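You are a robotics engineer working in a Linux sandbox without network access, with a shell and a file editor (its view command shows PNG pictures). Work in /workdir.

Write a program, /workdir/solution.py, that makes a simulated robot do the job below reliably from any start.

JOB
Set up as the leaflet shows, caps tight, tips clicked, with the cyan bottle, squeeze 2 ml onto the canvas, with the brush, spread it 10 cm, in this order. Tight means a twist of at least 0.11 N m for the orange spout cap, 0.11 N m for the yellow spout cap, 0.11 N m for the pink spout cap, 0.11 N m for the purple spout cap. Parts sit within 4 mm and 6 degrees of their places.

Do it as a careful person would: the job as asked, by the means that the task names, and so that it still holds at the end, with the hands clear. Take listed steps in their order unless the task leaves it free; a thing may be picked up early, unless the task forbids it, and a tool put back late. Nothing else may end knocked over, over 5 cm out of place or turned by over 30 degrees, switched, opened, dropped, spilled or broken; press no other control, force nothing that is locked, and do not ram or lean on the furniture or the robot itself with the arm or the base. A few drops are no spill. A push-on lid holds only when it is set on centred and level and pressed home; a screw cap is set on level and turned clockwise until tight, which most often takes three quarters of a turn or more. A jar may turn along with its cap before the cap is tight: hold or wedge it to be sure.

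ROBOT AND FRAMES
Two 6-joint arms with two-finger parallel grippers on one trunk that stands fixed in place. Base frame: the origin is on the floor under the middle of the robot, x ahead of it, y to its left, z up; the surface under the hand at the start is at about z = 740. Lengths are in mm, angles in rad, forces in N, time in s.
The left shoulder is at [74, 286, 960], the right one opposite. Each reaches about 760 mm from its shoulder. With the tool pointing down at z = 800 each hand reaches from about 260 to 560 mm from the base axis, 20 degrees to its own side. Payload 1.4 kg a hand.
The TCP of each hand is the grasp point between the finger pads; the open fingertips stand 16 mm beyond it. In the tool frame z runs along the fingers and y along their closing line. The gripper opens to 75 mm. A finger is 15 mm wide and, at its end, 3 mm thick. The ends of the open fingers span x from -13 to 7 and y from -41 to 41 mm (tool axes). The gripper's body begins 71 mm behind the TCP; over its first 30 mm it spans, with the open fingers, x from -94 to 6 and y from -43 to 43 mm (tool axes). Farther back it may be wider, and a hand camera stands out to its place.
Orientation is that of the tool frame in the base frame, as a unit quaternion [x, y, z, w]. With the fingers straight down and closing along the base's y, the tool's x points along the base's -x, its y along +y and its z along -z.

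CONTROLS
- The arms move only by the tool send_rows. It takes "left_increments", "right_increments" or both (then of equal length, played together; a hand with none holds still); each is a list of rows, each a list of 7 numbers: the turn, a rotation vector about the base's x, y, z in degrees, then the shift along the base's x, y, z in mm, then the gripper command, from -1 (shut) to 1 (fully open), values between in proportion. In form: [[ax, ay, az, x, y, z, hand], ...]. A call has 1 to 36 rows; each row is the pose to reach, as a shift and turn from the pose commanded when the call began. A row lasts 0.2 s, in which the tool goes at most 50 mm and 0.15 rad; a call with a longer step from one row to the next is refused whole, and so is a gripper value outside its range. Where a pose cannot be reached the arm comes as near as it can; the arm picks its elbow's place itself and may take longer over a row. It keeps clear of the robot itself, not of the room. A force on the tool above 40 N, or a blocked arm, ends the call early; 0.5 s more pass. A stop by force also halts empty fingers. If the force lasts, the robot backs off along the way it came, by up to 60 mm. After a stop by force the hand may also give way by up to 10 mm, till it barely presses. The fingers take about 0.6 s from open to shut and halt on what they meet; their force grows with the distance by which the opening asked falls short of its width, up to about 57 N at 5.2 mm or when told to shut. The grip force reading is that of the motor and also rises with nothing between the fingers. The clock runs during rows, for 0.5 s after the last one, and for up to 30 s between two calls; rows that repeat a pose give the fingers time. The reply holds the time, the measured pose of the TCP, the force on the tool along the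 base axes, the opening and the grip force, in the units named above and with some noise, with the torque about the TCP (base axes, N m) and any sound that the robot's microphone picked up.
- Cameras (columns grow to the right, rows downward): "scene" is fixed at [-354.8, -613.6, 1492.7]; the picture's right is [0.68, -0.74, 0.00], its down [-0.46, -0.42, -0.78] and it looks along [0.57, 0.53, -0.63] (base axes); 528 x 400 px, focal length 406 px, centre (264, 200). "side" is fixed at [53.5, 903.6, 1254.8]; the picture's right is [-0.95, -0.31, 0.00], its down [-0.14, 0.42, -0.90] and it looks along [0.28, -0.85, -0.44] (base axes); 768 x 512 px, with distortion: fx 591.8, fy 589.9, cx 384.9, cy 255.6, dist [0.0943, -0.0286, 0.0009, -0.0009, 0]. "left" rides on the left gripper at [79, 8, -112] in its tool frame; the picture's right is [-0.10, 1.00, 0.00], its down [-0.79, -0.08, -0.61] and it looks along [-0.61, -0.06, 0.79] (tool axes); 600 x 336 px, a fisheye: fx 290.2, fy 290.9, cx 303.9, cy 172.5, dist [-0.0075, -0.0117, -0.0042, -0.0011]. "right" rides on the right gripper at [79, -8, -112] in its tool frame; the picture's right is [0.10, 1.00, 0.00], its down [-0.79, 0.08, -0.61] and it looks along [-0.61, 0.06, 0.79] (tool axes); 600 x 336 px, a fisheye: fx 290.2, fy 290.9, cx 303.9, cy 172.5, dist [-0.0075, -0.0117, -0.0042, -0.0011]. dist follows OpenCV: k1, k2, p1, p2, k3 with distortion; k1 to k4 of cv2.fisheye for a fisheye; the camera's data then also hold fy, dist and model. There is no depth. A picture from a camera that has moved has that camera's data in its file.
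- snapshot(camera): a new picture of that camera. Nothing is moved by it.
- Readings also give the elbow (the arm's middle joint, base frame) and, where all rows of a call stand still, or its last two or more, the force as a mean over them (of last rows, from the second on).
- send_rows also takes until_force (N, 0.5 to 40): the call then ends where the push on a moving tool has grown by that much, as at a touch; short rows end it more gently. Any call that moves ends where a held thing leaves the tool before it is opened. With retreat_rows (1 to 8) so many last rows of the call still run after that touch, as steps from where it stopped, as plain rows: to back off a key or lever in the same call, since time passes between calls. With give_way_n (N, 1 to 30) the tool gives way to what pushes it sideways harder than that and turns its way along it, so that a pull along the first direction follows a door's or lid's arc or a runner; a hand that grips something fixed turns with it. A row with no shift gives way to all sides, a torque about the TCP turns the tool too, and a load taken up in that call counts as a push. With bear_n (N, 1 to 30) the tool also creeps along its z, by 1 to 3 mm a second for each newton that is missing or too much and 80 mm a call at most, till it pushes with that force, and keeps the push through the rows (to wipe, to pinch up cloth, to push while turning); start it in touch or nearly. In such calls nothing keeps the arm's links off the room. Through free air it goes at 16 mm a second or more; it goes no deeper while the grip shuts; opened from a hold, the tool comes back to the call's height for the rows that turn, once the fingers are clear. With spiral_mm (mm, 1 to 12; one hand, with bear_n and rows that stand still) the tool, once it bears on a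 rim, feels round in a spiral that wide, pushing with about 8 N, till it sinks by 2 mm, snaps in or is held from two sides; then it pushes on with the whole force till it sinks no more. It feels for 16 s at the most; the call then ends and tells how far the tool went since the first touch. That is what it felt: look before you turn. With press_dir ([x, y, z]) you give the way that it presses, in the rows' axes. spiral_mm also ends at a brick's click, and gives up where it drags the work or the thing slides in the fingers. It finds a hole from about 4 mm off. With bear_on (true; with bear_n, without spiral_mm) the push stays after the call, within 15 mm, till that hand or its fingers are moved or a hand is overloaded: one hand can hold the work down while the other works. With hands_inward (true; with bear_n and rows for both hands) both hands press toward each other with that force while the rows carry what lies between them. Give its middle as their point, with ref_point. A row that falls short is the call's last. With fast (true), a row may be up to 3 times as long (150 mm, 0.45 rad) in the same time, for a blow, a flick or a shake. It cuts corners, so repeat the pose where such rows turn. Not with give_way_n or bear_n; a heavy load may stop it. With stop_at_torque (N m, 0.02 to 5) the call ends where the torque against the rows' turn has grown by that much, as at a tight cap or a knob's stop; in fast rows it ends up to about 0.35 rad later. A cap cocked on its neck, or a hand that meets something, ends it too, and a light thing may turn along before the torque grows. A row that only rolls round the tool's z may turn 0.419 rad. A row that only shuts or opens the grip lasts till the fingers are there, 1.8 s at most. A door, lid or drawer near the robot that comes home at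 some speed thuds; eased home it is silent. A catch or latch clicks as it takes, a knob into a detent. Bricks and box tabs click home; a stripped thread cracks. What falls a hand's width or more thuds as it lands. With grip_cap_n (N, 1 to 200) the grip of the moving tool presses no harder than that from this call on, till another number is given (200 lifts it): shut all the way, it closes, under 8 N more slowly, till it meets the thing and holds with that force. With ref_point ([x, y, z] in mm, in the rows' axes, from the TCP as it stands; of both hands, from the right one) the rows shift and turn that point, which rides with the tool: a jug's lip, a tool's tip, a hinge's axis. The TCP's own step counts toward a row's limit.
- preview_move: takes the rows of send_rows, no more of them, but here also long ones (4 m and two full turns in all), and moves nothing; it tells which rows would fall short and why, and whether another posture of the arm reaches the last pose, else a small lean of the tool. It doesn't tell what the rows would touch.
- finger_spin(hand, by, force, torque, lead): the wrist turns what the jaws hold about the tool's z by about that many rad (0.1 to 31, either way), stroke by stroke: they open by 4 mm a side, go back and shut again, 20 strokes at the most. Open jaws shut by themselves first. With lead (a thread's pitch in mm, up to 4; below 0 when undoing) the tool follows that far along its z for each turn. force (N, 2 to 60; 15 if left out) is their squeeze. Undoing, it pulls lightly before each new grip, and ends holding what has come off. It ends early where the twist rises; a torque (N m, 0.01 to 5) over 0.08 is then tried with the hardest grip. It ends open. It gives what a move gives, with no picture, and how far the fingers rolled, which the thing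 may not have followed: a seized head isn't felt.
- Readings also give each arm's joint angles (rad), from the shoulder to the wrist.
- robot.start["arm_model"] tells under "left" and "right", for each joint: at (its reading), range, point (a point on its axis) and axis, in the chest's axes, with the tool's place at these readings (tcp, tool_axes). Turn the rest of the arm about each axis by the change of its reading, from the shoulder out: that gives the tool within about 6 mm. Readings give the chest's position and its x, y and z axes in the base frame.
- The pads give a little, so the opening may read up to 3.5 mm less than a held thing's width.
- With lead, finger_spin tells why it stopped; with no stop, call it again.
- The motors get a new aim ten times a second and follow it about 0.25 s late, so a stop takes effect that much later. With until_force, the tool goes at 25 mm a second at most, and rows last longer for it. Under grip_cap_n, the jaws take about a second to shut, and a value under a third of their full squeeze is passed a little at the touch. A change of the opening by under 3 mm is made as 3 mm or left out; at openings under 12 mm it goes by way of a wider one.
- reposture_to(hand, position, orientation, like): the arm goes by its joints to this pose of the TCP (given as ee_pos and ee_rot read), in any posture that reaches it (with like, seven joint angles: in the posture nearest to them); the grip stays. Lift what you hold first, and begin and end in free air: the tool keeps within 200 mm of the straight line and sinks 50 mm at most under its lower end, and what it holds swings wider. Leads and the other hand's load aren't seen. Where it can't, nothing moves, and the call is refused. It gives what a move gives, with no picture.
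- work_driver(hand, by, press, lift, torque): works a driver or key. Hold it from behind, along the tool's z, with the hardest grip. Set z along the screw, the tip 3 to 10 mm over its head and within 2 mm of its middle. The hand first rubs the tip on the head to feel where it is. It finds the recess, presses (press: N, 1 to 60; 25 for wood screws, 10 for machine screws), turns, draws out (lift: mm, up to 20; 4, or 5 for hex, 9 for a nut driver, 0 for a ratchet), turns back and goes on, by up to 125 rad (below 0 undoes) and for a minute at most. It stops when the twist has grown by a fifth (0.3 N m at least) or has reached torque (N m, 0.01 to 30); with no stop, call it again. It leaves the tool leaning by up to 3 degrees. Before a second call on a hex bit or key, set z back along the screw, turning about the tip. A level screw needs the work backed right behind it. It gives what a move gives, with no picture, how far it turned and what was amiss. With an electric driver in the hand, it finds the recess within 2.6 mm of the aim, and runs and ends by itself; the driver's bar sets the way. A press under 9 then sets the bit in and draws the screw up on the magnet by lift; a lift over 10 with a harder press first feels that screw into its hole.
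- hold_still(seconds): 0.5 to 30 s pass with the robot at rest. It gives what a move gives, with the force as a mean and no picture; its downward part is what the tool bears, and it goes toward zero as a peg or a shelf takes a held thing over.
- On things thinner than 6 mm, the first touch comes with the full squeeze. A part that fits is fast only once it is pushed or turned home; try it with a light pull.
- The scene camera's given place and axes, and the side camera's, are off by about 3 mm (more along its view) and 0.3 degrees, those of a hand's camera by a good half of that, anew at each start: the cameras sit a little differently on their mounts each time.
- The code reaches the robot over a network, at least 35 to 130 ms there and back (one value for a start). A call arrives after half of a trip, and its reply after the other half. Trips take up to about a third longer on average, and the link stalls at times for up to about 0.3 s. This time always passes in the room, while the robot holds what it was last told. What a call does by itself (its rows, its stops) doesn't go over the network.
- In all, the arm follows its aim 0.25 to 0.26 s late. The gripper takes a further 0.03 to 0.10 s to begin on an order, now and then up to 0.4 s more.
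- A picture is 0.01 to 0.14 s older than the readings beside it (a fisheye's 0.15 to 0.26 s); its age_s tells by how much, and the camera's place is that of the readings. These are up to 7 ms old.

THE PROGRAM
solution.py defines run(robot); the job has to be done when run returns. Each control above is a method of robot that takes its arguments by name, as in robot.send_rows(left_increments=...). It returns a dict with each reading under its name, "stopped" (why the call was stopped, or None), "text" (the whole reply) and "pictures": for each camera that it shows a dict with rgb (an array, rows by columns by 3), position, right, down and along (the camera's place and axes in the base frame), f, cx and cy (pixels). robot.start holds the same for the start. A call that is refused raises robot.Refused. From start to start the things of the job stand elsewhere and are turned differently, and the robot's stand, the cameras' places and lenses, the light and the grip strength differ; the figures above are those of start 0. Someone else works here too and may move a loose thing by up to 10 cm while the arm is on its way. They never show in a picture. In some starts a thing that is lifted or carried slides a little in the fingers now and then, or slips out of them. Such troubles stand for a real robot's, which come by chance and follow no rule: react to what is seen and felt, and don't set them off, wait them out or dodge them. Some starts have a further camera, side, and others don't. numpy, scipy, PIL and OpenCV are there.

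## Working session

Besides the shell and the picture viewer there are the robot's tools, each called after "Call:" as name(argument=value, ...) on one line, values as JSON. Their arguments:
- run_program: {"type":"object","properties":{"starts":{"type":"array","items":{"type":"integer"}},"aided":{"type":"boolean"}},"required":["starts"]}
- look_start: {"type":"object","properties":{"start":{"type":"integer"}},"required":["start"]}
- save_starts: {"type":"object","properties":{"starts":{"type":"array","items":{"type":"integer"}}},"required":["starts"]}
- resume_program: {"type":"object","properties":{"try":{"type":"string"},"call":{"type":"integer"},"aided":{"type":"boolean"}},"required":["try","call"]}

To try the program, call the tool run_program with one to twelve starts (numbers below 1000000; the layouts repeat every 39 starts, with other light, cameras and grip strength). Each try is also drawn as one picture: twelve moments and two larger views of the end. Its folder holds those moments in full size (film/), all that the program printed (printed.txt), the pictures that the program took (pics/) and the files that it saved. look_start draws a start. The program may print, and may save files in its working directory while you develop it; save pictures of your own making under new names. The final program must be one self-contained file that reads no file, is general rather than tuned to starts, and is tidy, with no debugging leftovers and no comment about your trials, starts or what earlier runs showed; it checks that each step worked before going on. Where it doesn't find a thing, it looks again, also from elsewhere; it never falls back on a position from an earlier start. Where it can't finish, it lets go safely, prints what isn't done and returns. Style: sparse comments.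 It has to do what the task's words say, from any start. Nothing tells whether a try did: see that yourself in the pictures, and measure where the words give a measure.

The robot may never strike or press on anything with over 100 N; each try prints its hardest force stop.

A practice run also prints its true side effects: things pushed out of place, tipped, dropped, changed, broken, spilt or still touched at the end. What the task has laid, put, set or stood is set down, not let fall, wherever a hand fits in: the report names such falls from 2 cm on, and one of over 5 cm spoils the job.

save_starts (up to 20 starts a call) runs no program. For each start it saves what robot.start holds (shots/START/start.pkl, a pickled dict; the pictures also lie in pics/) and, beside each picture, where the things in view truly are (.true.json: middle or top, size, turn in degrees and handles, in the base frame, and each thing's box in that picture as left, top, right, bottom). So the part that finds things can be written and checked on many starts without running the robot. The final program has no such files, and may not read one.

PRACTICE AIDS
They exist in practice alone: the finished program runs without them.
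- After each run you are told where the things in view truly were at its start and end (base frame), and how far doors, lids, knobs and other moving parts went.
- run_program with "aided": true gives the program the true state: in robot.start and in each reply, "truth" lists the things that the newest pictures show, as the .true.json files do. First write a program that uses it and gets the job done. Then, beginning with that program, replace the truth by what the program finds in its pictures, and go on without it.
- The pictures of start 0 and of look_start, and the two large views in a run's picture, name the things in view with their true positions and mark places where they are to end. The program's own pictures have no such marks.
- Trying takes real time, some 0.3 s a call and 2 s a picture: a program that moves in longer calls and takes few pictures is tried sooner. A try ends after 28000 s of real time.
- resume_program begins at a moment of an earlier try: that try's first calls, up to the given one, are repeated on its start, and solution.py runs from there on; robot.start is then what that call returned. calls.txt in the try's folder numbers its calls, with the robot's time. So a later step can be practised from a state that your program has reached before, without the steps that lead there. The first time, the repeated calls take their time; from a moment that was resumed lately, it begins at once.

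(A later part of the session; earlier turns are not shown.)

```bash
cd /workdir/w; cat src/e_world.py
```

```text
# ---------------------------------------------------------------- what is known of the room

PARKED = {"left": np.array([0.35, 0.0, 1.6, 1.25, 0.0, 0.0]), "right": np.array([-0.15, 0.0, 1.6, 1.25, 0.0, 0.0])}
SURVEY = {"left": [(290, 90, 960, -35, -5), (290, 240, 960, -20, -8), (280, 380, 960, 10, -8), (420, 250, 960, -60, 25),
                   (380, 160, 940, -10, 15)],
          "right": [(290, -90, 975, 35, -3), (280, -270, 975, 20, -5), (270, -400, 975, -10, -5), (440, -320, 975, 0, 12),
                    (430, -230, 975, 65, 25), (400, -160, 975, 10, 15)]}


def postures():
    """Many tool poses from the arm's foot, from which to choose one to look from."""
    q = np.random.default_rng(2).uniform((-1.3, -0.6, 0.6, -0.6, -1.1, -1.6), (1.3, 1.3, 2.4, 1.45, 1.1, 1.6), (150000, 6))
    tools = links(q[joint_room(q) > 0.06])[-1]
    return tools[(tools[:, 0, 3] > 130) & (np.abs(tools[:, 2, 3] - 50) < 150) & (tools[:, 2, 2] < -0.3)]


POSTURES = postures()


def crowding(clearance):
    return np.where(clearance > 0, (7 / (np.abs(clearance) + 1.5)) ** 2, np.inf)


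class World:
    """The arms, the things, and the ways of looking at them and of moving among them."""

    def __init__(self, robot):
        self.robot, self.calibration = robot, Calibration()
        self.arms = [Arm(robot, self.calibration, side) for side in FEET]
        self.tray = Thing("tray", "tray")
        self.tray.put(self.calibration.tray())
        self.canvas, self.brush = Thing("canvas", "canvas", "marble"), Thing("brush", "brush", "orange")
        self.cyan, self.cup = Thing("cyan bottle", "squeeze bottle", "teal"), Thing("drip cup", "cup", "hollow")
        self.risers = [Thing("riser", "riser", "sky") for _ in FRAMES]
        self.bottles, self.caps, self.tips = ([Thing(f"{colour} {kind}", kind, colour) for colour in COLOURS]
                                              for kind in ("bottle", "cap", "tip"))
        self.things = [self.canvas, self.brush, *self.risers, self.cyan, *self.bottles, self.cup, *self.caps, *self.tips]
        self.fixtures = [self.tray]
        self.plate = Thing("base plate", "room", pieces=[block((-90, 172), (-445, 445), (790, 862))])
        self.plate.put(np.eye(4))
        self.room = [self.plate]
        self.white = {}

    def other(self, arm):
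        return self.arms[arm is self.arms[0]]

    def solids(self, *without):
        return [thing for thing in self.fixtures + self.things if thing.local is not None
                and not any(thing is left or thing.rides_on(left) for left in without)]

    def standing(self, *without):
        """What may hide a thing in a picture."""
        return ([thing for thing in self.solids(*without) if thing in self.fixtures or not thing.lost]
                + [self.plate] + [arm.fingers() for arm in self.arms])

    def rests(self, thing):
        """The levels and attitudes in which to seek a thing; one that has been handled may have fallen."""
        if thing.home is None:
            return [(thing.level, np.eye(4))]
        levels = {TABLE, MAT + 2, RACK_TOP, thing.level, self.canvas.level + 17.6}
        rests = [(level, attitude) for level in levels for attitude in thing.attitudes()]
        rises = () if thing.site is None else {0, thing.site.depth}
        return rests + [(thing.site.pose[2, 3] + rise, np.eye(4)) for rise in rises]

    def has_room(self, thing, place, others):
        """Whether a thing could rest at a place: on the table, on another thing, or at the site it was meant for."""
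        site = None if thing.site is None else thing.site.pose[:3, 3]
        if site is not None and norm(place - site) < 15 + thing.site.depth and -1 < place[2] - site[2] < thing.site.depth + 1:
            return True
        x, y = apply(inverse(self.tray.pose), place)[0, :2]
        below, above = np.min([other.distance(place + np.array([(0, 0, -2), (0, 0, 8)])) for other in others], 0)
        return -215 < x < 340 and abs(y) < 700 and above > 4 and (place[2] in (TABLE, thing.level) or below < 6)

    # Looking

    def look(self, arm):
        """Takes a picture and learns from the tray in it where the camera is."""
        picture = self.robot.snapshot(camera=arm.side)["pictures"][arm.side]
        arm.q = solve_joints(inverse(FEET[arm.side]) @ View.stated_pose(picture) @ inverse(MOUNTS[arm.side]))
        view = View(picture, *self.calibration.expect(arm.side, arm.q, arm.drift))
        view.arm, view.q, view.drift = arm, arm.q, arm.drift
        view.clear &= 1 - view.silhouette(finger_hulls(arm.gap), 3, self.calibration.mount(arm.side))
        centres, radii = (rows[2 * len(FINGER_BALLS):] for rows in self.other(arm).balls(self.other(arm).q, 0, False))
        for pixel, size in zip(view.project(centres), radii / norm(centres - view.eye) * view.focal[0]):
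            cv2.circle(view.clear, tuple(map(int, pixel)), int(1.1 * size) + 2, 0, -1)
        view.white = self.white.get(arm.side, view.white)
        view.placed = self.place_view(view)
        if view.placed:
            arm.trim = self.calibration.trim(arm.side, arm.q, arm.drift, view.pose)
            if arm.side not in self.white and view.balance(apply(self.tray.pose, BARE_TABLE)):
                self.white[arm.side] = view.white
        else:
            view.pose = arm.pose @ self.calibration.mount(arm.side)
            view.doubt = spread(0.7, 0.15)
        DEV.viewed(self, view)  # dev
        return view

    def place_view(self, view):
        """Fits a view to the tray, which may have slid; tells whether that worked."""
        calibration, tray, state = self.calibration, self.tray.pose, (view.arm.side, view.q, view.drift)
        hidden = view.silhouette([hull for thing in self.solids() + [self.other(view.arm).fingers()]
                                  if thing is not self.tray and norm(thing.pose[:2, 3] - view.eye[:2]) < 700 for hull in thing.hulls()], 2)
        saved = calibration.covariance.copy()
        best = None
        for slide in (0, 4, 50):
            calibration.loosen_tray(slide, slide / 5)
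            view.pose, view.doubt = calibration.expect(*state)
            vague = view.doubt.diagonal()[:3].max() > 3 ** 2 or view.doubt.diagonal()[3:].max() > (0.7 * DEG) ** 2
            start = None
            if view.doubt.diagonal()[:3].max() > 12 ** 2 or view.doubt.diagonal()[3:].max() > (1.2 * DEG) ** 2:
                start = nudged(view.pose, search(lambda x: tray_match(view, tray, nudged(view.pose, x), hidden), view.doubt))
            fit = fit_camera(view, tray, start, hidden, (8, 5, 3, 2) if vague else (5, 3, 2))
            if fit is None:
                break
            step = difference(fit[0], view.pose)
            surprise = step @ np.linalg.solve(view.doubt, step)
            DEV.note("tray", slide, fit[3], surprise, step * (1, 1, 1, 57.3, 57.3, 57.3))  # dev
            if fit[3] > (0.7 if slide > 10 else 0.55) and surprise < 25:
                best = fit
                break
        if best is None:
            calibration.covariance = saved
            view.pose, view.doubt = calibration.expect(*state)
            return False
        view.doubt = np.linalg.inv(np.linalg.inv(view.doubt) + best[1]) + spread(0.15, 0.03)
        view.pose = calibration.learn(*state, *best[:3])
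        self.tray.put(calibration.tray())
        return True

    def seek(self, thing, views, within=np.inf):
        """Searches the views for a thing, near its last place if asked; tells whether it was found."""
        others = self.standing(thing)

        def allowed(place):
            return (thing.local is None or norm(place[:2] - thing.pose[:2, 3]) < within) and self.has_room(thing, place, others)

        found = find(thing, views, self.rests(thing), others, allowed)
        DEV.note("seek", thing.name, found and (round(float(found[0]), 2), found[1][:3, 3]))  # dev
        if found is None or found[0] < thing.convincing:
            return False
        thing.put(found[1])
        thing.doubt, thing.lost = found[2], False
        return True

    def refit(self, thing, view, slide=4.0, wide=False):
        """Measures a standing thing anew. Gives None if it is out of sight, else whether it is there."""
        others = self.standing(thing)
        doubt = resting(thing, slide) + (0 if thing.home is None else thing.doubt)
        pose, doubt = track(thing, doubt, [view], others) if wide else fit_thing(thing, thing.pose, doubt, [view], others)
        score, count = likeness(thing, pose, [view], others)
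        DEV.note("refit", thing.name, score, count, difference(pose, thing.pose) * (1, 1, 1, 57.3, 57.3, 57.3), np.sqrt(doubt.diagonal()[:2]))  # dev
        if count < 10:
            return None
        if score < thing.convincing:
            return False
        thing.put(pose, thing.carrier)
        thing.doubt, thing.lost = doubt, False
        return True

    def gauge(self, doubts, views):
        """Measures things together with the cameras; each has its own doubt against what carries it."""
        things = list(doubts)
        owners = things + [view.arm for view in views]
        poses = [thing.pose for thing in things] + [view.pose for view in views]
        chain = np.eye(6 * len(owners)).reshape(len(owners), 6, -1)
        for i, thing in enumerate(things):
            if thing.carrier in owners:
                j = owners.index(thing.carrier)
                chain[i] += lever(poses[i][:3, 3] - poses[j][:3, 3]) @ chain[j]
                if j >= len(things):
                    poses[i] = poses[j] @ inverse(self.calibration.mount(thing.carrier.side)) @ thing.local
        chain = chain.reshape(6 * len(owners), -1)
        doubt = chain @ block_diag(*doubts.values(), *(view.doubt for view in views)) @ chain.T
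        found, covariance = adjust(things, poses[:len(things)], doubt, views, self.standing())
        for i, owner in enumerate(owners): DEV.note("   gauge", getattr(owner, "name", None) or owner.side, difference(found[i], poses[i]) * D6, np.sqrt(covariance.diagonal()[6 * i:6 * i + 6]) * D6)  # dev
        for view, pose in zip(views, found[len(things):]):
            view.pose, view.arm.trim = pose, self.calibration.trim(view.arm.side, view.q, view.drift, pose)
        for thing, pose in zip(things, found):
            thing.put(pose, thing.carrier)
        for view in views: DEV.draw(self, view, "gauge", things)  # dev

    def look_both(self, arm):
        """A view from the other hand and one from this one, both placed against the tray as it is now."""
        first, tray = self.look(self.other(arm)), self.tray.pose
        second = self.look(arm)
        if first.placed:
            first.pose = self.tray.pose @ inverse(tray) @ first.pose
        return [first, second]

    def review(self, view):
        """Checks the loose things in a view and follows those that have been moved."""
        for thing in self.things:
            if thing.carrier is None and not thing.lost and norm(thing.pose[:3, 3] - view.eye) < 480:
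                score, count = likeness(thing, thing.pose, [view], self.standing(thing))
                if count >= 16 and score < 0.6 * thing.convincing and self.refit(thing, view) is False:
                    thing.lost = True
        for thing in self.things:
            if thing.lost and thing.home is None:
                self.seek(thing, [view], 140)

    def viewpoints(self, arm, middle, without, floor, across=None, margin=0.0, berth=None):
        """Joint angles from which the hand's camera has a free sight of a place, the best first.

        It looks from above, or else across the line of sight from another eye. With a margin, that much around
        the place must be clear of the other hand and of its load. With a berth, the arm keeps that far from
        the other one, also when that goes down.
        """
        partner, mount = self.other(arm), self.calibration.mount(arm.side)
        tools = np.vstack([arm.target[None], self.calibration.foot(arm.side) @ POSTURES])
        x, y, z = apply(inverse(tools @ mount), middle)[:, 0].T
        good = (np.abs(x) < 0.8 * z) & (y > -0.42 * z) & (y * z < 0.6 * x ** 2 - 0.25 * z ** 2) & (z > 170)
        good &= tools[:, 2, 3] > floor
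        q, eyes, aside = arm.motors(tools[good]), (tools[good] @ mount)[:, :3, 3], (x / z)[good]
        reach = norm(eyes - middle)
        rays = (middle - eyes) / reach[:, None]
        way = joint_way(q, arm.goal)
        cost = reach / 100 + np.abs(aside) + way / 400 + (way > 5) + 0.25 * (q[:, 4:] ** 2).sum(1)
        if across is not None:
            sight = middle - across
            cost += 2.5 / (norm(np.cross(rays, sight / norm(sight))) + 0.01) + 4 * (rays[:, 2] + 0.5) ** 2
        else:
            cost += 4 * (1 + rays[:, 2])
        centres, radii = partner.balls(partner.q, partner.gap, margin > 0)
        along = (centres - middle) @ rays.T
        gaps = np.sqrt(np.maximum(norm(centres - middle)[:, None] ** 2 - np.minimum(along, 0) ** 2, 0)) - radii[:, None]
        cost += np.interp(gaps.min(0), (-3, 4 + margin, 12 + margin), (6, 1, 0))
        best = np.argsort(np.where(joint_room(q) > 0.03, cost, np.inf))[:400]
        q, eyes, cost = q[best], eyes[best], cost[best]
        rays, reach = rays[best], reach[best]  # dev
        for other in self.solids(*self.arms, *without) + self.room[:2]:
            start, ends = apply(inverse(other.pose), middle)[0], apply(inverse(other.pose), eyes)
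            for grow, price in (4.0, 4.0), (15.0, 1.0):
                cost += price * np.any([pierces(piece, start, ends, grow, False) for piece in other.pieces], 0)
        if len(q) == 0:
            return q
        roomy = self.clearance(arm, q, 30, partner=partner.held is not None) > 20
        for drop in (0, 40) if berth else ():
            roomy &= self.apart(arm.balls(q, 30), partner, partner.motors(shift(0, 0, -drop) @ partner.pose)) > berth
        DEV.note("   viewpoints", arm.side, across is not None, len(q), np.sum(roomy), np.sort(cost[roomy])[:3], rays[roomy][cost[roomy].argmin()] if np.any(roomy) else "", reach[roomy][cost[roomy].argmin()] if np.any(roomy) else "")  # dev
        return q[roomy][np.argsort(cost[roomy])]

    def nearest(self, place):
        return min(self.arms, key=lambda arm: norm(FEET[arm.side][:3, 3] - place))

    def look_at(self, place, without=(), floor=TABLE + 185, across=None):
        """Looks at a place with a free hand, the nearer if it can; gives None if neither can."""
        for arm in self.nearest(place), self.other(self.nearest(place)):
            for choice in self.viewpoints(arm, place, without, floor, across)[:1] if arm.held is None else ():
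                self.travel(arm, choice, 10)
                view = self.look(arm)
                self.review(view)
                return view
        return None

    def inspect(self, thing, slide=4.0):
        """Looks at a thing from above and measures it; tells whether it is there."""
        view = self.look_at(apply(thing.pose, thing.middle)[0], (thing,), thing.level + 185)
        there = None if view is None else self.refit(thing, view, slide)
        thing.lost = thing.lost if there is None else not there
        return not thing.lost

    def make_sure(self, thing):
        """Takes a closer look at a find; it takes two views to tell how a thing lies that may have fallen."""
        if thing.home is None or thing.fold == 1:
            return self.inspect(thing)
        middle, thing.lost = apply(thing.pose, thing.middle)[0], True
        first = self.look_at(middle, (thing,), middle[2] + 130)
        second = first and self.look_at(middle, (thing,), middle[2] + 100, first.eye)
        return first is not None and self.seek(thing, [view for view in (first, second) if view], 40 + thing.radius)

    def hunt(self, thing, looks=30):
        """Looks for a lost thing, first around its last place and then all over the table."""
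        places = apply(self.tray.pose, grid(np.arange(-170, 300, 90), np.arange(-630, 631, 90), [TABLE]))
        last = self.tray.pose[:3, 3] + (0, -250, TABLE) if thing.local is None else thing.pose[:3, 3]
        places = np.vstack([last, places[np.argsort(norm(places - last))]])
        for _ in range(looks):
            if len(places) == 0:
                break
            view = self.look_at(places[0] + (0, 0, 10), (thing,), TABLE + 210)
            places = places[1:]
            if view is not None:
                if (not thing.lost or self.seek(thing, [view])) and self.make_sure(thing):
                    return True
                hidden = view.silhouette([hull for other in self.standing(thing, self.tray) if other is not self.plate
                                          for hull in other.hulls()], 4)
                seen = view.sees(places) & (view.sample(hidden, view.project(places), False) == 0) if len(places) else []
                places = places[~(seen & (norm(places - view.eye) < 340))] if len(places) else places
        return False

    def locate(self, thing, accuracy=2.0):
        """Makes sure of a loose thing's place, and looks for others that have gone missing."""
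        for other in self.things:
            if other.lost and other.local is not None and other is not thing and not self.hunt(other, 4):
                other.local = None
        if not thing.lost and thing.doubt[:2, :2].trace() > accuracy ** 2:
            self.inspect(thing)
        if thing.lost and not self.hunt(thing):
            raise Failed(f"the {thing.name} was not found")

    def watch(self, worker, middle, without, across=True, margin=0.0, berth=58.0):
        """Brings the free hand's camera to where it sees what the working hand does at a place."""
        arm, eye = self.other(worker), (worker.pose @ self.calibration.mount(worker.side))[:3, 3]
        for choice in self.viewpoints(arm, middle, without, TABLE + 130, eye if across else None, margin, berth)[:60:20]:
            corners = self.route(arm, choice, arm.gap)[1] if joint_way(arm.goal, choice) > 5 else ()
            if corners is not None:
                if len(corners):
                    self.go(arm, corners, 10)
                return True
        self.travel(arm, PARKED[arm.side])
        return False

    def survey(self):
        """Calibrates both hands on the tray and finds the things."""
        views = []
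        for arm in self.arms:
            self.go(arm, PARKED[arm.side], 10, 0)
        for swing in 0, 15, -15:
            for arm in self.arms:
                if arm.side not in self.white:
                    for x, y, z, azimuth, tilt in SURVEY[arm.side]:
                        self.go(arm, arm.motors(hand_pose((x, y, z), (azimuth + swing) * DEG, (tilt + abs(swing) / 2) * DEG)))
                        views.append(self.look(arm))
                    self.go(arm, PARKED[arm.side], rest=0)
        if len(self.white) < 2:
            raise Failed("the tray was not found")
        for view in views:
            view.white, view.cache = self.white[view.arm.side], {}
            view.placed = view.placed or self.place_view(view)
        for view in views:
            view.pose, view.doubt = self.calibration.expect(view.arm.side, view.q, view.drift)
            fit = fit_camera(view, self.tray.pose)
            if fit is not None and fit[3] > 0.55:
                view.pose = fit[0]
        self.furnish(find_leaflet(views + [View(self.robot.start["pictures"]["scene"])], self.tray.pose))
        for thing in self.things:
            self.seek(thing, views)
        self.locate(self.canvas, np.inf)
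        stand = Thing("stand", "stand")
        stand.put(self.canvas.pose @ shift(0, 0, -50))
        self.fixtures.append(stand)
        for thing in self.things:
            if thing.lost:
                self.hunt(thing, 12)
        DEV.surveyed(self, views)  # dev

    def furnish(self, foot):
        """Adds the side wall and the leaflet; an unseen leaflet is given all the room behind the rack."""
        half = 360 if foot is None else 235
        wedge = Piece([(x, y, z) for y in (-half, half) for x, z in ((-6, 0), (146, 268), (280, 0), (280, 268))])
        leaflet, wall = Thing("leaflet", "room", pieces=[wedge]), Thing("wall", "room", pieces=[block((-300, 500), (-800, -720), (TABLE, 1400))])
        leaflet.put(self.tray.pose @ shift(185, 0, TABLE) if foot is None else foot)
        wall.put(self.tray.pose)
        self.room += [leaflet, wall]

    # Moving

    def clearance(self, arm, q, gap, without=(), load=True, partner=True):
        """The least distance between the arm and the room, for each set of joint angles."""
        centres, radii = arm.balls(q, gap, load)
        above = centres[..., 2] - radii - TABLE
        # The fingertips may go right down to the table.
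        above[..., :8] += 12
        least = above.min(-1)
        low, high = centres.min((0, 1)) - 90, centres.max((0, 1)) + 90
        for thing in self.solids(arm, *without) + self.room:
            middle = apply(thing.pose, thing.middle)[0]
            if norm(middle - np.clip(middle, low, high)) < thing.radius:
                least = np.minimum(least, (thing.distance(centres) - radii).min(-1))
        if partner:
            least = np.minimum(least, self.apart((centres, radii), self.other(arm), self.other(arm).q) - 30)
        return least

    def apart(self, balls, arm, q):
        """How far each set of balls stays from an arm at joint angles."""
        (centres, radii), (there, sizes) = balls, arm.balls(q, arm.gap)
        gaps = cdist(centres.reshape(-1, 3), there[18:]) - sizes[18:]
        return (gaps.min(1).reshape(centres.shape[:2]) - radii).min(-1)

    def route(self, arm, goal, gap):
        """A short and roomy way in joint space: its cost beyond that of the straight way, and its corners."""
        ends = np.array([arm.goal, goal])
        poses = self.calibration.tool(arm.side, ends)
        upright = arm.held is not None and lean(poses @ arm.held.local).max() < 8 * DEG
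        inward = (FEET[arm.side][:3, 3] - poses[:, :3, 3]) * (1, 1, 0)
        inward /= norm(inward)[:, None]
        rng = np.random.default_rng(1)
        lifts = grid((0, 35, 80, 130), (0, 35, 80, 130))
        plain = np.zeros((len(lifts), 2, 3))
        plain[..., 2] = lifts
        varied = rng.uniform(0, 120, (40, 2, 1)) * inward + rng.uniform((-25, -25, 20), (25, 25, 220), (40, 2, 3))
        best, sunk = (np.inf, None), max(3 - self.clearance(arm, ends[:1], gap)[0], 0)
        for offsets in (plain, varied):
            vias = np.clip(arm.motors(shift(*np.moveaxis(offsets, -1, 0)) @ poses), JOINT_LOW + 0.02, JOINT_HIGH - 0.02)
            for pair in vias:
                corners = np.vstack([ends[0], pair, ends[1]])
                length = np.r_[0, np.cumsum(joint_way(corners[:-1], corners[1:]) + 1e-6)]
                if length[-1] / 100 > best[0]:
                    continue
                at = np.linspace(0, length[-1], 3 + int(length[-1] / 22))[1:-1]
                q = np.stack([np.interp(at, length, c) for c in corners.T], 1)
                allowance = np.clip(18 - 0.3 * np.minimum(at, length[-1] - at), 0, None) + np.interp(at, (30, 90), (sunk, 0))
                cost = length[-1] / 100 + 3 * crowding(self.clearance(arm, q, gap) - 10 + allowance).max()
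                if upright:
                    cost += (lean(self.calibration.tool(arm.side, q) @ arm.held.local).max() / (14 * DEG)) ** 4
                if cost < best[0]:
                    best = cost, corners[1:]
            if best[0] < joint_way(*ends) / 100 + 4:
                break
        return best[0] - joint_way(*ends) / 100, best[1]

    def travel(self, arm, goal, opening=None, insist=True, rest=1):
        """Takes an arm to joint angles. With `insist`, the other arm is parked if it is in the way."""
        if joint_way(arm.goal, goal) < 5:
            return
        other, gap = self.other(arm), max(arm.gap, opening or 0)
        insist = insist and other.held is None and joint_way(other.goal, PARKED[other.side]) > 20
        crowded = insist and self.clearance(arm, goal[None], gap, [self.tray, *self.things])[0] < 25
        cost, corners = (np.inf, None) if crowded else self.route(arm, goal, gap)
        if insist and cost > 6:
            self.travel(other, PARKED[other.side], insist=False, rest=0)
            cost, corners = self.route(arm, goal, gap)
        if corners is None:
            raise Failed("no free way for the arm")
        self.go(arm, corners, opening, rest)

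    def go(self, arm, corners, opening=None, rest=1):
        arm.trim = np.zeros(6)
        if not arm.follow(corners, 40.0 if arm.held is None else 30.0, opening=opening, rest=rest):
            raise Failed("the arm was stopped on its way")
```

```bash
cd /workdir/w; cat src/f_hands.py
```

```text
# ---------------------------------------------------------------- picking up and setting down

TILTS = np.array([-16, -8, 0, 8, 16, 24, 31, 37, 42, 46, 50, 55, 60, 66, 72]) * DEG
RISE = 32.0
CANT = 5 * DEG


def holds_of(thing):
    """Tool poses in a thing's frame, one for each tilt that suits it."""
    steep = TILTS[TILTS > 40 * DEG]
    tilts = {"squeeze bottle": steep[1:], "brush": TILTS[:-3]}.get(thing.kind, TILTS) if thing.upright else np.r_[-steep, steep]
    height = thing.grip.height + 5.5 * (np.abs(np.sin(tilts)) + np.cos(tilts))
    holds = hand_pose(np.outer(height, (0, 0, 1)), 0.0, tilts) @ shift(0, 0, -11)
    return shift(-8) @ np.vstack([holds, turn("z", np.pi) @ holds]) if thing.kind == "brush" else holds


def spins_of(thing):
    return turn("z", np.arange(thing.fold) * 2 * np.pi / thing.fold)


def clear_of(thing, tool, share=1.0):
    """Where the open hand comes from and goes back to: above the thing, or behind it if it is taken from the side."""
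    if thing.kind in ("squeeze bottle", "canvas"):
        return tool @ shift(0, 0, -48 * share)
    return shift(0, 0, RISE * share) @ tool


def canted(angle):
    """Tips a riser onto its front left foot, or with a negative angle onto the right one."""
    angle = np.asarray(angle, float)[..., None]
    corner = np.where(angle < 0, (22.3, -22.3, 0), (22.3, 22.3, 0))
    return swung(np.eye(4), corner, np.cross((0, 0, 1), corner) * np.abs(angle) / norm(corner)[..., None])


class Site:
    """Where a thing is to go: a pose on a carrier, entered from above by some depth. If keyed, its heading counts."""

    def __init__(self, carrier, local, depth=0.0, keyed=False):
        self.carrier, self.local, self.depth, self.keyed = carrier, local, depth, keyed

    @property
    def pose(self):
        return self.local if self.carrier is None else self.carrier.pose @ self.local


class Hands(World):
    """Takes things from place to place."""

    # Planning

    def rate_way(self, arm, tools, gap, without, load=False):
        """The cost of going through tool poses; their first axis runs along the way."""
        q = arm.motors(tools)
        room = joint_room(q).min(0)
        good, cost = room > 0.0, np.full(room.shape, np.inf)
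        if good.any():
            clearance = self.clearance(arm, q[:, good].reshape(-1, 6), gap, without, load, False)
            cost[good] = (crowding(clearance.reshape(len(q), -1).min(0) - 1) + (0.12 / (room[good] + 0.02)) ** 2
                          + 0.25 * (q[0, good, 4:] ** 2).sum(-1))
        return cost

    def rate(self, arm, thing, site, holds):
        """The cost of working on a thing at a site, for each hold and each spin of the thing."""
        poses = site.pose @ spins_of(thing)
        tools = poses @ holds[:, None]
        way = [tools, clear_of(thing, tools, 0.7), shift(0, 0, RISE + site.depth) @ tools]
        if thing.kind == "riser" and site.depth:
            way.append(shift(0, 0, 12) @ poses @ canted(CANT) @ holds[:, None])
        return self.rate_way(arm, np.array(way), thing.grip.width + 14, (thing,)) + (np.pi - lean(tools)) ** 2

    def spots(self, thing, count):
        """Free places on the table that both arms can reach."""
        places = apply(self.tray.pose, grid(np.arange(-150, 130, 30), np.arange(-390, 391, 30), [TABLE]))
        free = np.min([other.distance(places + (0, 0, height)) for other in self.solids(thing) + self.room for height in (8, 50)], 0)
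        reach = np.max([norm(places[:, :2] - foot[:2, 3]) for foot in FEET.values()], 0)
        cost = crowding((free - 28) / 3) + (reach / 480) ** 6
        chosen = []
        while len(chosen) < count and np.isfinite(cost.min()):
            chosen.append(places[cost.argmin()])
            cost[norm(places - chosen[-1]) < 55] = np.inf
        return chosen

    def leg(self, thing, start, end):
        """The best way for one arm to take a thing from site to site: (cost, arm, hold)."""
        holds, best = holds_of(thing), (np.inf, None, None)
        for arm in self.arms:
            there = self.rate(arm, thing, end, holds)
            if there.min() < best[0]:
                cost = self.rate(arm, thing, start, holds) + np.minimum(there, there.min(1)[:, None] + 15 * end.keyed)
                tilt, spin = np.unravel_index(cost.argmin(), cost.shape)
                if cost.min() < best[0]:
                    best = cost.min(), arm, spins_of(thing)[spin] @ holds[tilt]
        return best

    def plan(self, thing, site):
        """The next move of a thing toward its site, straight or by way of a stop: (cost, arm, hold, site)."""
        start = Site(None, thing.pose)
        best = *self.leg(thing, start, site), site
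        for place in self.spots(thing, 5) if best[0] > 10 else ():
            for angle in (0, 30, 60) if thing.fold == 4 else (0,):
                stop = Site(None, shift(*place) @ turn("z", angle * DEG))
                cost, arm, hold = self.leg(thing, start, stop)
                if cost + 6 < best[0]:
                    cost += 6 + self.leg(thing, stop, site)[0]
                    best = (cost, arm, hold, stop) if cost < best[0] else best
        DEV.note("plan", thing.name, best[0], best[1] and best[1].side, "direct" if best[3] is site else best[3].pose[:2, 3], best[1] and 180 - lean(best[2]) / DEG)  # dev
        return best

    # Measuring

    def in_hand(self, arm, slide, swing):
        """The doubt of a held thing, which can slide and swing between the pads."""
        axes = np.kron(np.eye(2), arm.pose[:3, :3]) @ lever(arm.held.local[:3, 3] - (0, 0, 11))
        return axes @ spread((slide, 0.7, slide), (0.3, swing, 0.3)) @ axes.T

    def stack(self, thing):
        """The doubts of a thing in the rack and of those under it, the lowest first."""
        if thing is None or thing is self.tray:
            return {}
        own = spread((1.2, 1.2, 0.3), (0.1, 0.1, 0.01)) if thing.carrier is self.tray else spread(0.2, (0.2, 0.2, 0.01))
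        return {**self.stack(thing.carrier), thing: own}

    def views_of(self, arm, watched):
        return self.look_both(arm) if watched else [self.look(arm)]

    def slid(self, arm, views):
        """The held thing's pose if the views plainly show that it has slid down between the pads, else None."""
        thing, others, across = arm.held, self.standing(), arm.pose[:3, 1]
        down, drops = across * across[2] - (0, 0, 1), np.arange(-2, 16.0)
        poses = shift(*np.outer(down / norm(down), drops)) @ thing.pose
        own = copy.copy(views[-1])
        own.pose = arm.pose @ self.calibration.mount(arm.side)
        total, count = np.sum([[contrast(view, outline(view, thing, pose, others), pose, 2.5) for pose in poses]
                               for view in views[:-1] + [own]], 0).T
        scores = total / (count + 3)
        DEV.note("  slid?", thing.name, drops[scores.argmax()], scores.max(), scores.max() - scores[drops <= 2].max(), "SLID" * int(scores.max() > max(0.4, scores[drops <= 2].max() + 0.08)))  # dev
        return poses[scores.argmax()] if scores.max() > max(0.4, scores[drops <= 2].max() + 0.08) else None

    def measure(self, arm, carrier, watched, slide=1.2, swing=0.5):
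        """Measures how the held thing lies in the hand, which is about as it was taken unless it has slid."""
        thing, views = arm.held, self.views_of(arm, watched)
        thing.local = arm.grasp
        pose = self.slid(arm, views)
        if pose is not None:
            thing.put(pose, arm)
            slide, swing = max(slide, 2.5), max(swing, 1.5)
        self.gauge({**self.stack(carrier), thing: self.in_hand(arm, slide, swing)}, views)
        if slide > 2:
            arm.grasp = thing.local
        DEV.note("measured", thing.name, likeness(thing, thing.pose, views, self.standing()), thing.pose[:3, 3], "lean", lean(thing.pose) / DEG, DEV.true(thing))  # dev

    # Acting

    def pick(self, arm, thing, hold):
        width, _, squeeze, weight = thing.grip
        if thing.kind == "riser":
            spin = turn("z", np.arctan2(-hold[0, 1], hold[1, 1]))
            thing.local, hold = thing.local @ spin, inverse(spin) @ hold
        planned = thing.pose
        self.travel(arm, arm.motors(clear_of(thing, planned @ hold)), width + 14)
        view = self.look(arm)
        there = self.refit(thing, view, max(1.5, np.sqrt(thing.doubt[:2, :2].trace())))
        if there is False:
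            there = self.refit(thing, view, 8.0, wide=True)
        DEV.draw(self, view, "pick", [thing])  # dev
        thing.lost = there is False
        step = difference(thing.pose, planned)
        self.review(view)
        if there is False or norm(step[:3]) > 10 or abs(step[5]) > 12 * DEG:
            raise Failed(f"the {thing.name} has been moved")
        tool = thing.pose @ hold
        thing.home = thing.pose if thing.home is None else thing.home
        arm.settle(clear_of(thing, tool, 0.19))
        arm.wiggle(arm.motors(clear_of(thing, tool, np.array([0.12, 0.05, 0, 0, 0, 0]))), np.linspace(1.6, 0.5, 6))
        for _ in range(3):
            DEV.note("at grasp", difference(tool, arm.pose)[:3], DEV.true(thing), thing.pose[:3, 3])  # dev
            if not 2 < norm(difference(tool, arm.pose)[:3] * (1, 1, 0.6)) < 9:
                break
            arm.settle(tool)
        if norm(difference(tool, arm.pose)[:3]) < 8:
            arm.grip(0, squeeze)
        if abs(arm.gap - width + 1) > 4:
            arm.grip(width + 14)
            arm.glide(clear_of(thing, arm.target))
            thing.lost = True
            raise Failed(f"the fingers missed the {thing.name}")
        offset = (inverse(tool) @ arm.pose)[:3, 3]
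        arm.take(thing, hold, shift(offset[0], 0, offset[2]))
        arm.glide(shift(0, 0, RISE) @ arm.target, force=(0, 0, weight))

    def bring(self, arm, site):
        """Carries the held thing above its site; gives the tool's pose as a function of the thing's place there."""
        thing = arm.held
        as_held, as_planned = self.rate(arm, thing, site, np.array([inverse(thing.local), arm.hold]))
        cost = np.minimum(as_held, as_planned + 30) + 15 * site.keyed * (np.arange(thing.fold) > 0)
        if np.isinf(cost.min()):
            raise Failed(f"the {thing.name} cannot be brought to its place")
        spin = spins_of(thing)[cost.argmin()]

        def tool(height, x=0.0, y=0.0, cant=0.0):
            return site.pose @ spin @ shift(x, y, height) @ canted(cant) @ inverse(thing.local)

        self.travel(arm, arm.motors(tool(site.depth + 24)))
        return tool

    def line_up(self, arm, site, watched, pose, tolerance):
        """Settles at a pose, which is a function of what has been measured, till the cameras agree."""
        for _ in range(4):
            arm.settle(pose())
            self.measure(arm, site.carrier, watched)
            DEV.note("lined up", difference(arm.pose, pose())[:3])  # dev
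            if norm(difference(arm.pose, pose())[:2]) < tolerance:
                break

    def enter(self, arm, site, tool, watched, attempt):
        """Lowers a round thing lightly into the site, circling after a first attempt; tells whether it went in."""
        self.line_up(arm, site, watched, lambda: tool(site.depth + 6), 1.8)
        radius = (0, 1.8, 3.0, 4.0)[attempt % 4]
        row = np.arange(22 if radius else 12)
        height = np.interp(row, (1, 9), (site.depth + 5, max(site.depth - 12, -3)))
        circle = np.interp(row, (5, 10, 16, 20), (0, 0.6, 1, 0)) * radius * np.exp(0.9j * row)
        arm.wiggle(arm.motors(tool(height, circle.real, circle.imag)), np.interp(row, (0, len(row) - 4, len(row)), (1.2, 1.3, 0.4)))
        DEV.note("entered", attempt, difference(arm.pose, tool(0))[:3])  # dev
        return difference(arm.pose, tool(0))[2] < max(site.depth - 7, site.depth / 2)

    def seat(self, arm, site, tool, watched, attempt):
        """Dips one foot of a riser into the frame, slides it into the corner, eases off each wall and rights it."""
        side = -1 if attempt % 2 and joint_room(arm.motors(tool(12, cant=-CANT))) > 0.02 else 1
        self.line_up(arm, site, watched, lambda: tool(site.depth + 5, -2.5, -2.5 * side, side * CANT), 2.5)
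        keys = np.array([(0, 9, -2.5, -2.5, 1), (5, 1, -2.5, -2.5, 1), (10, 0, 3, 4.5, 1), (14, -0.5, -2.5, 4.5, 1), (17, -0.5, 2.5, 4.5, 1),
                         (21, -1, 2.5, -2, 0.8), (24, -1, 0.5, 1, 0.3), (28, -2, 0, 0, 0)])
        row = np.arange(29)
        height, x, y, cant = (np.interp(row, keys[:, 0], column) for column in keys.T[1:])
        arm.wiggle(arm.motors(tool(height, x, y * side, cant * side * CANT)), np.interp(row, (0, 25, 29), (1.2, 1.3, 0.4)))
        DEV.note("entered", attempt, difference(arm.pose, tool(0))[:3])  # dev
        return difference(arm.pose, tool(0))[2] < site.depth / 2

    def click(self, arm, site, tool, watched, attempt):
        """Sets a push fit on and presses it home; tells whether it snapped."""
        x, y = [(0, 0), (0, 0), (-1.3, 0), (1.3, 0), (0, 1.3), (0, -1.3)][attempt % 6]
        self.line_up(arm, site, watched, lambda: tool(site.depth + 5, x, y), 1.3)
        arm.wiggle(arm.motors(tool(np.linspace(site.depth + 4, site.depth - 0.5, 8), x, y)), np.linspace(1.4, 0.5, 8))
        DEV.note("slipped on", attempt, difference(arm.pose, tool(0, x, y)) * D6)  # dev
        if norm(difference(arm.pose, tool(0, x, y))[:2]) > 2.2:
            return False
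        for press in 14, 20:
            shares = np.array([0.04, 0.12, 0.25, 0.4, 0.55, 0.7, 0.85, 1, 1, 0.8, 0.6, 0.4, 0.2, 0])
            heights = np.interp(np.arange(len(shares)), (1, 7), (site.depth - 0.5, 0)) - press * shares / 8
            arm.play(arm.motors(tool(heights, x, y)), force=np.outer(press * shares, (0, 0, -1)), rest=1)
            miss = difference(arm.pose, tool(0, x, y))
            DEV.note("pressed", press, miss * D6)  # dev
            if "snap" in arm.heard:
                return True
            if miss[2] < 3 or norm(miss[:2]) > 3.5:
                break
        self.measure(arm, site.carrier, watched)
        miss = difference(arm.held.pose, site.pose)
        return miss[2] < 2 and norm(miss[:2]) < 2.5

    def set_down(self, arm, site):
        thing = arm.held
        tool = self.bring(arm, site)
        scene = arm, site.pose[:3, 3] + (0, 0, site.depth + 18), (site.carrier,)
        watched = site.depth > 0 and self.watch(*scene)
        self.measure(arm, site.carrier, watched)
        if site.depth:
            insert = {"riser": self.seat, "tip": self.click}.get(thing.kind, self.enter)
            for attempt in range(8):
                if insert(arm, site, tool, watched, attempt):
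                    break
                arm.glide(tool(site.depth + 8))
                if arm.adrift:
                    watched = self.watch(*scene, berth=80 + 10 * attempt)
                if attempt % 2:
                    self.measure(arm, site.carrier, watched, 3.0, 3.0)
            else:
                raise Failed(f"the {thing.name} does not go into its place")
        else:
            arm.settle(tool(6))
        arm.glide(tool(-3), 5.0, force=(0, 0, -1), rest=1)
        DEV.note("down", difference(arm.pose, tool(0)) * D6)  # dev
        self.calibration.loosen_tray(0.5, 0.1)
        place = site.pose[:3, 3] if site.depth else (*thing.pose[:2, 3], site.pose[2, 3])
        arm.forget(shift(*place) @ turn("z", heading(thing.pose)), site.carrier)
        arm.grip(thing.grip.width + 12)
        arm.glide(clear_of(thing, arm.target), force=np.zeros(3))
        if site.depth:
            self.confirm(thing, site, self.views_of(arm, watched))

    def confirm(self, thing, site, views):
        """Checks that a thing sits in its site; if not, notes where it is and fails."""
        self.gauge({**self.stack(site.carrier), thing: spread((1.5, 1.5, 2.5), (1.5, 1.5, 3 if thing.fold < 5 else 0.01))}, views)
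        score, count = likeness(thing, thing.pose, views, self.standing())
        miss = difference(thing.pose, site.pose)
        DEV.note("PLACED", thing.name, score, count, miss[:3], lean(thing.pose) / DEG, DEV.true(thing))  # dev
        seated = norm(miss[:2]) < 3.5 and miss[2] < 3.2
        thing.put(shift(*thing.pose[:2, 3], site.pose[2, 3] + (0 if seated else miss[2])) @ turn("z", heading(thing.pose)), site.carrier)
        if count >= 10 and score < 0.7 * thing.convincing:
            thing.put(shift(*thing.pose[:2, 3], thing.level))
            thing.lost = True
        if thing.lost or not seated:
            raise Failed(f"the {thing.name} does not sit in its place")

    def set_aside(self, thing):
        """Takes a thing to a free spot; tells whether a hand could."""
        stops = [Site(None, shift(*place) @ turn("z", heading(thing.pose)), keyed=True) for place in self.spots(thing, 4)]
        legs = [(*self.leg(thing, Site(None, thing.pose), stop), stop) for stop in stops]
        _, arm, hold, stop = min(legs, key=lambda leg: leg[0], default=[None] * 4)
        DEV.note("set aside", thing.name, _, arm and arm.side, arm and 180 - lean(hold) / DEG)  # dev
        if arm is not None:
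            self.pick(arm, thing, hold)
            self.set_down(arm, stop)
        return arm is not None

    def get_at(self, thing, site):
        """Frees a thing that no hand can take: moves a neighbour aside, or fetches a far cap by its spout."""
        loose = [other for other in self.things if other is not thing and other.carrier is None and other.fold > 1 and not other.lost]
        for other in sorted(loose, key=lambda other: norm(other.pose[:2, 3] - thing.pose[:2, 3]))[:4]:
            place, other.local = other.local, None
            helps = np.isfinite(self.plan(thing, site)[0])
            other.local = place
            if helps and self.set_aside(other):
                return
        thing.grip = GRIPS["spout" if thing.kind == "cap" else thing.kind]
        if not self.set_aside(thing):
            raise Failed(f"the {thing.name} cannot be reached")

    def move(self, thing, site):
        thing.site = site
        for _ in range(4):
            thing.grip = GRIPS[thing.kind]
            self.locate(thing, 1.0 if thing.kind == "tip" else 2.0)
            _, arm, hold, end = self.plan(thing, site)
            if arm is None:
                self.get_at(thing, site)
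                continue
            self.pick(arm, thing, hold)
            self.set_down(arm, end)
            if end is site:
                return
        raise Failed(f"the {thing.name} cannot be brought to its place")

    # Recovering

    def put_away(self, arm):
        """Sets the held thing down where it came from, or else on a free spot."""
        thing = arm.held
        spots = [Site(None, shift(*place)) for place in self.spots(thing, 3) if thing.fold > 1]
        for site in [Site(None, thing.home, keyed=True)] + spots:
            try:
                return self.set_down(arm, site)
            except Failed:
                if arm.held is None:
                    return

    def tidy(self, thing):
        """Makes sure that a tool stands in its place, and takes it there if it has fallen."""
        for _ in range(3):
            self.locate(thing, 0.0)
            step = difference(thing.pose, thing.home)
            if thing.upright and norm(step[:3]) < 30 and (thing.fold > 1 or norm(step[3:]) < 20 * DEG):
                return
            self.move(thing, Site(None, thing.home, keyed=True))
        raise Failed(f"the {thing.name} is not in its place")

    def back_off(self, arm):
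        """Takes the hand up, or else back, if it is close to anything."""
        if self.clearance(arm, arm.q[None], arm.gap)[0] < 12:
            if arm.held is None:
                arm.grip(arm.gap + 12)
            poses = nudged(arm.pose, np.c_[np.outer((0, 0.5, 1), -30 * arm.pose[:3, 2]) + (0, 0, 40), np.zeros((3, 3))])
            reachable = poses[joint_room(arm.motors(poses)) > 0]
            if len(reachable):
                arm.glide(reachable[0], force=np.zeros(3))

    def recover(self):
        """Leaves both hands empty and clear of the things, as far as that can be done."""
        for arm in self.arms:
            with contextlib.suppress(Failed):
                self.back_off(arm)
                if arm.held is not None:
                    self.put_away(arm)

    def insist(self, step, *arguments):
        """Repeats a step that went wrong, after getting the hands free."""
        for remaining in reversed(range(5)):
            try:
                return step(*arguments)
            except Failed as trouble:
                DEV.note("TROUBLE", trouble)  # dev
                self.recover()
                if not remaining or any(arm.held for arm in self.arms):
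                    raise

    def withdraw(self):
        """Lowers what a hand still holds till it touches, lets it go, and parks both hands."""
        for arm in self.arms:
            with contextlib.suppress(Failed):
                if arm.held is not None:
                    height = apply(arm.held.pose, arm.held.points)[:, 2].min() - TABLE
                    arm.glide(shift(0, 0, -height - 5) @ arm.target, 5.0, until_force=8)
                    arm.forget(arm.held.pose)
                    self.back_off(arm)
                self.travel(arm, PARKED[arm.side])
```

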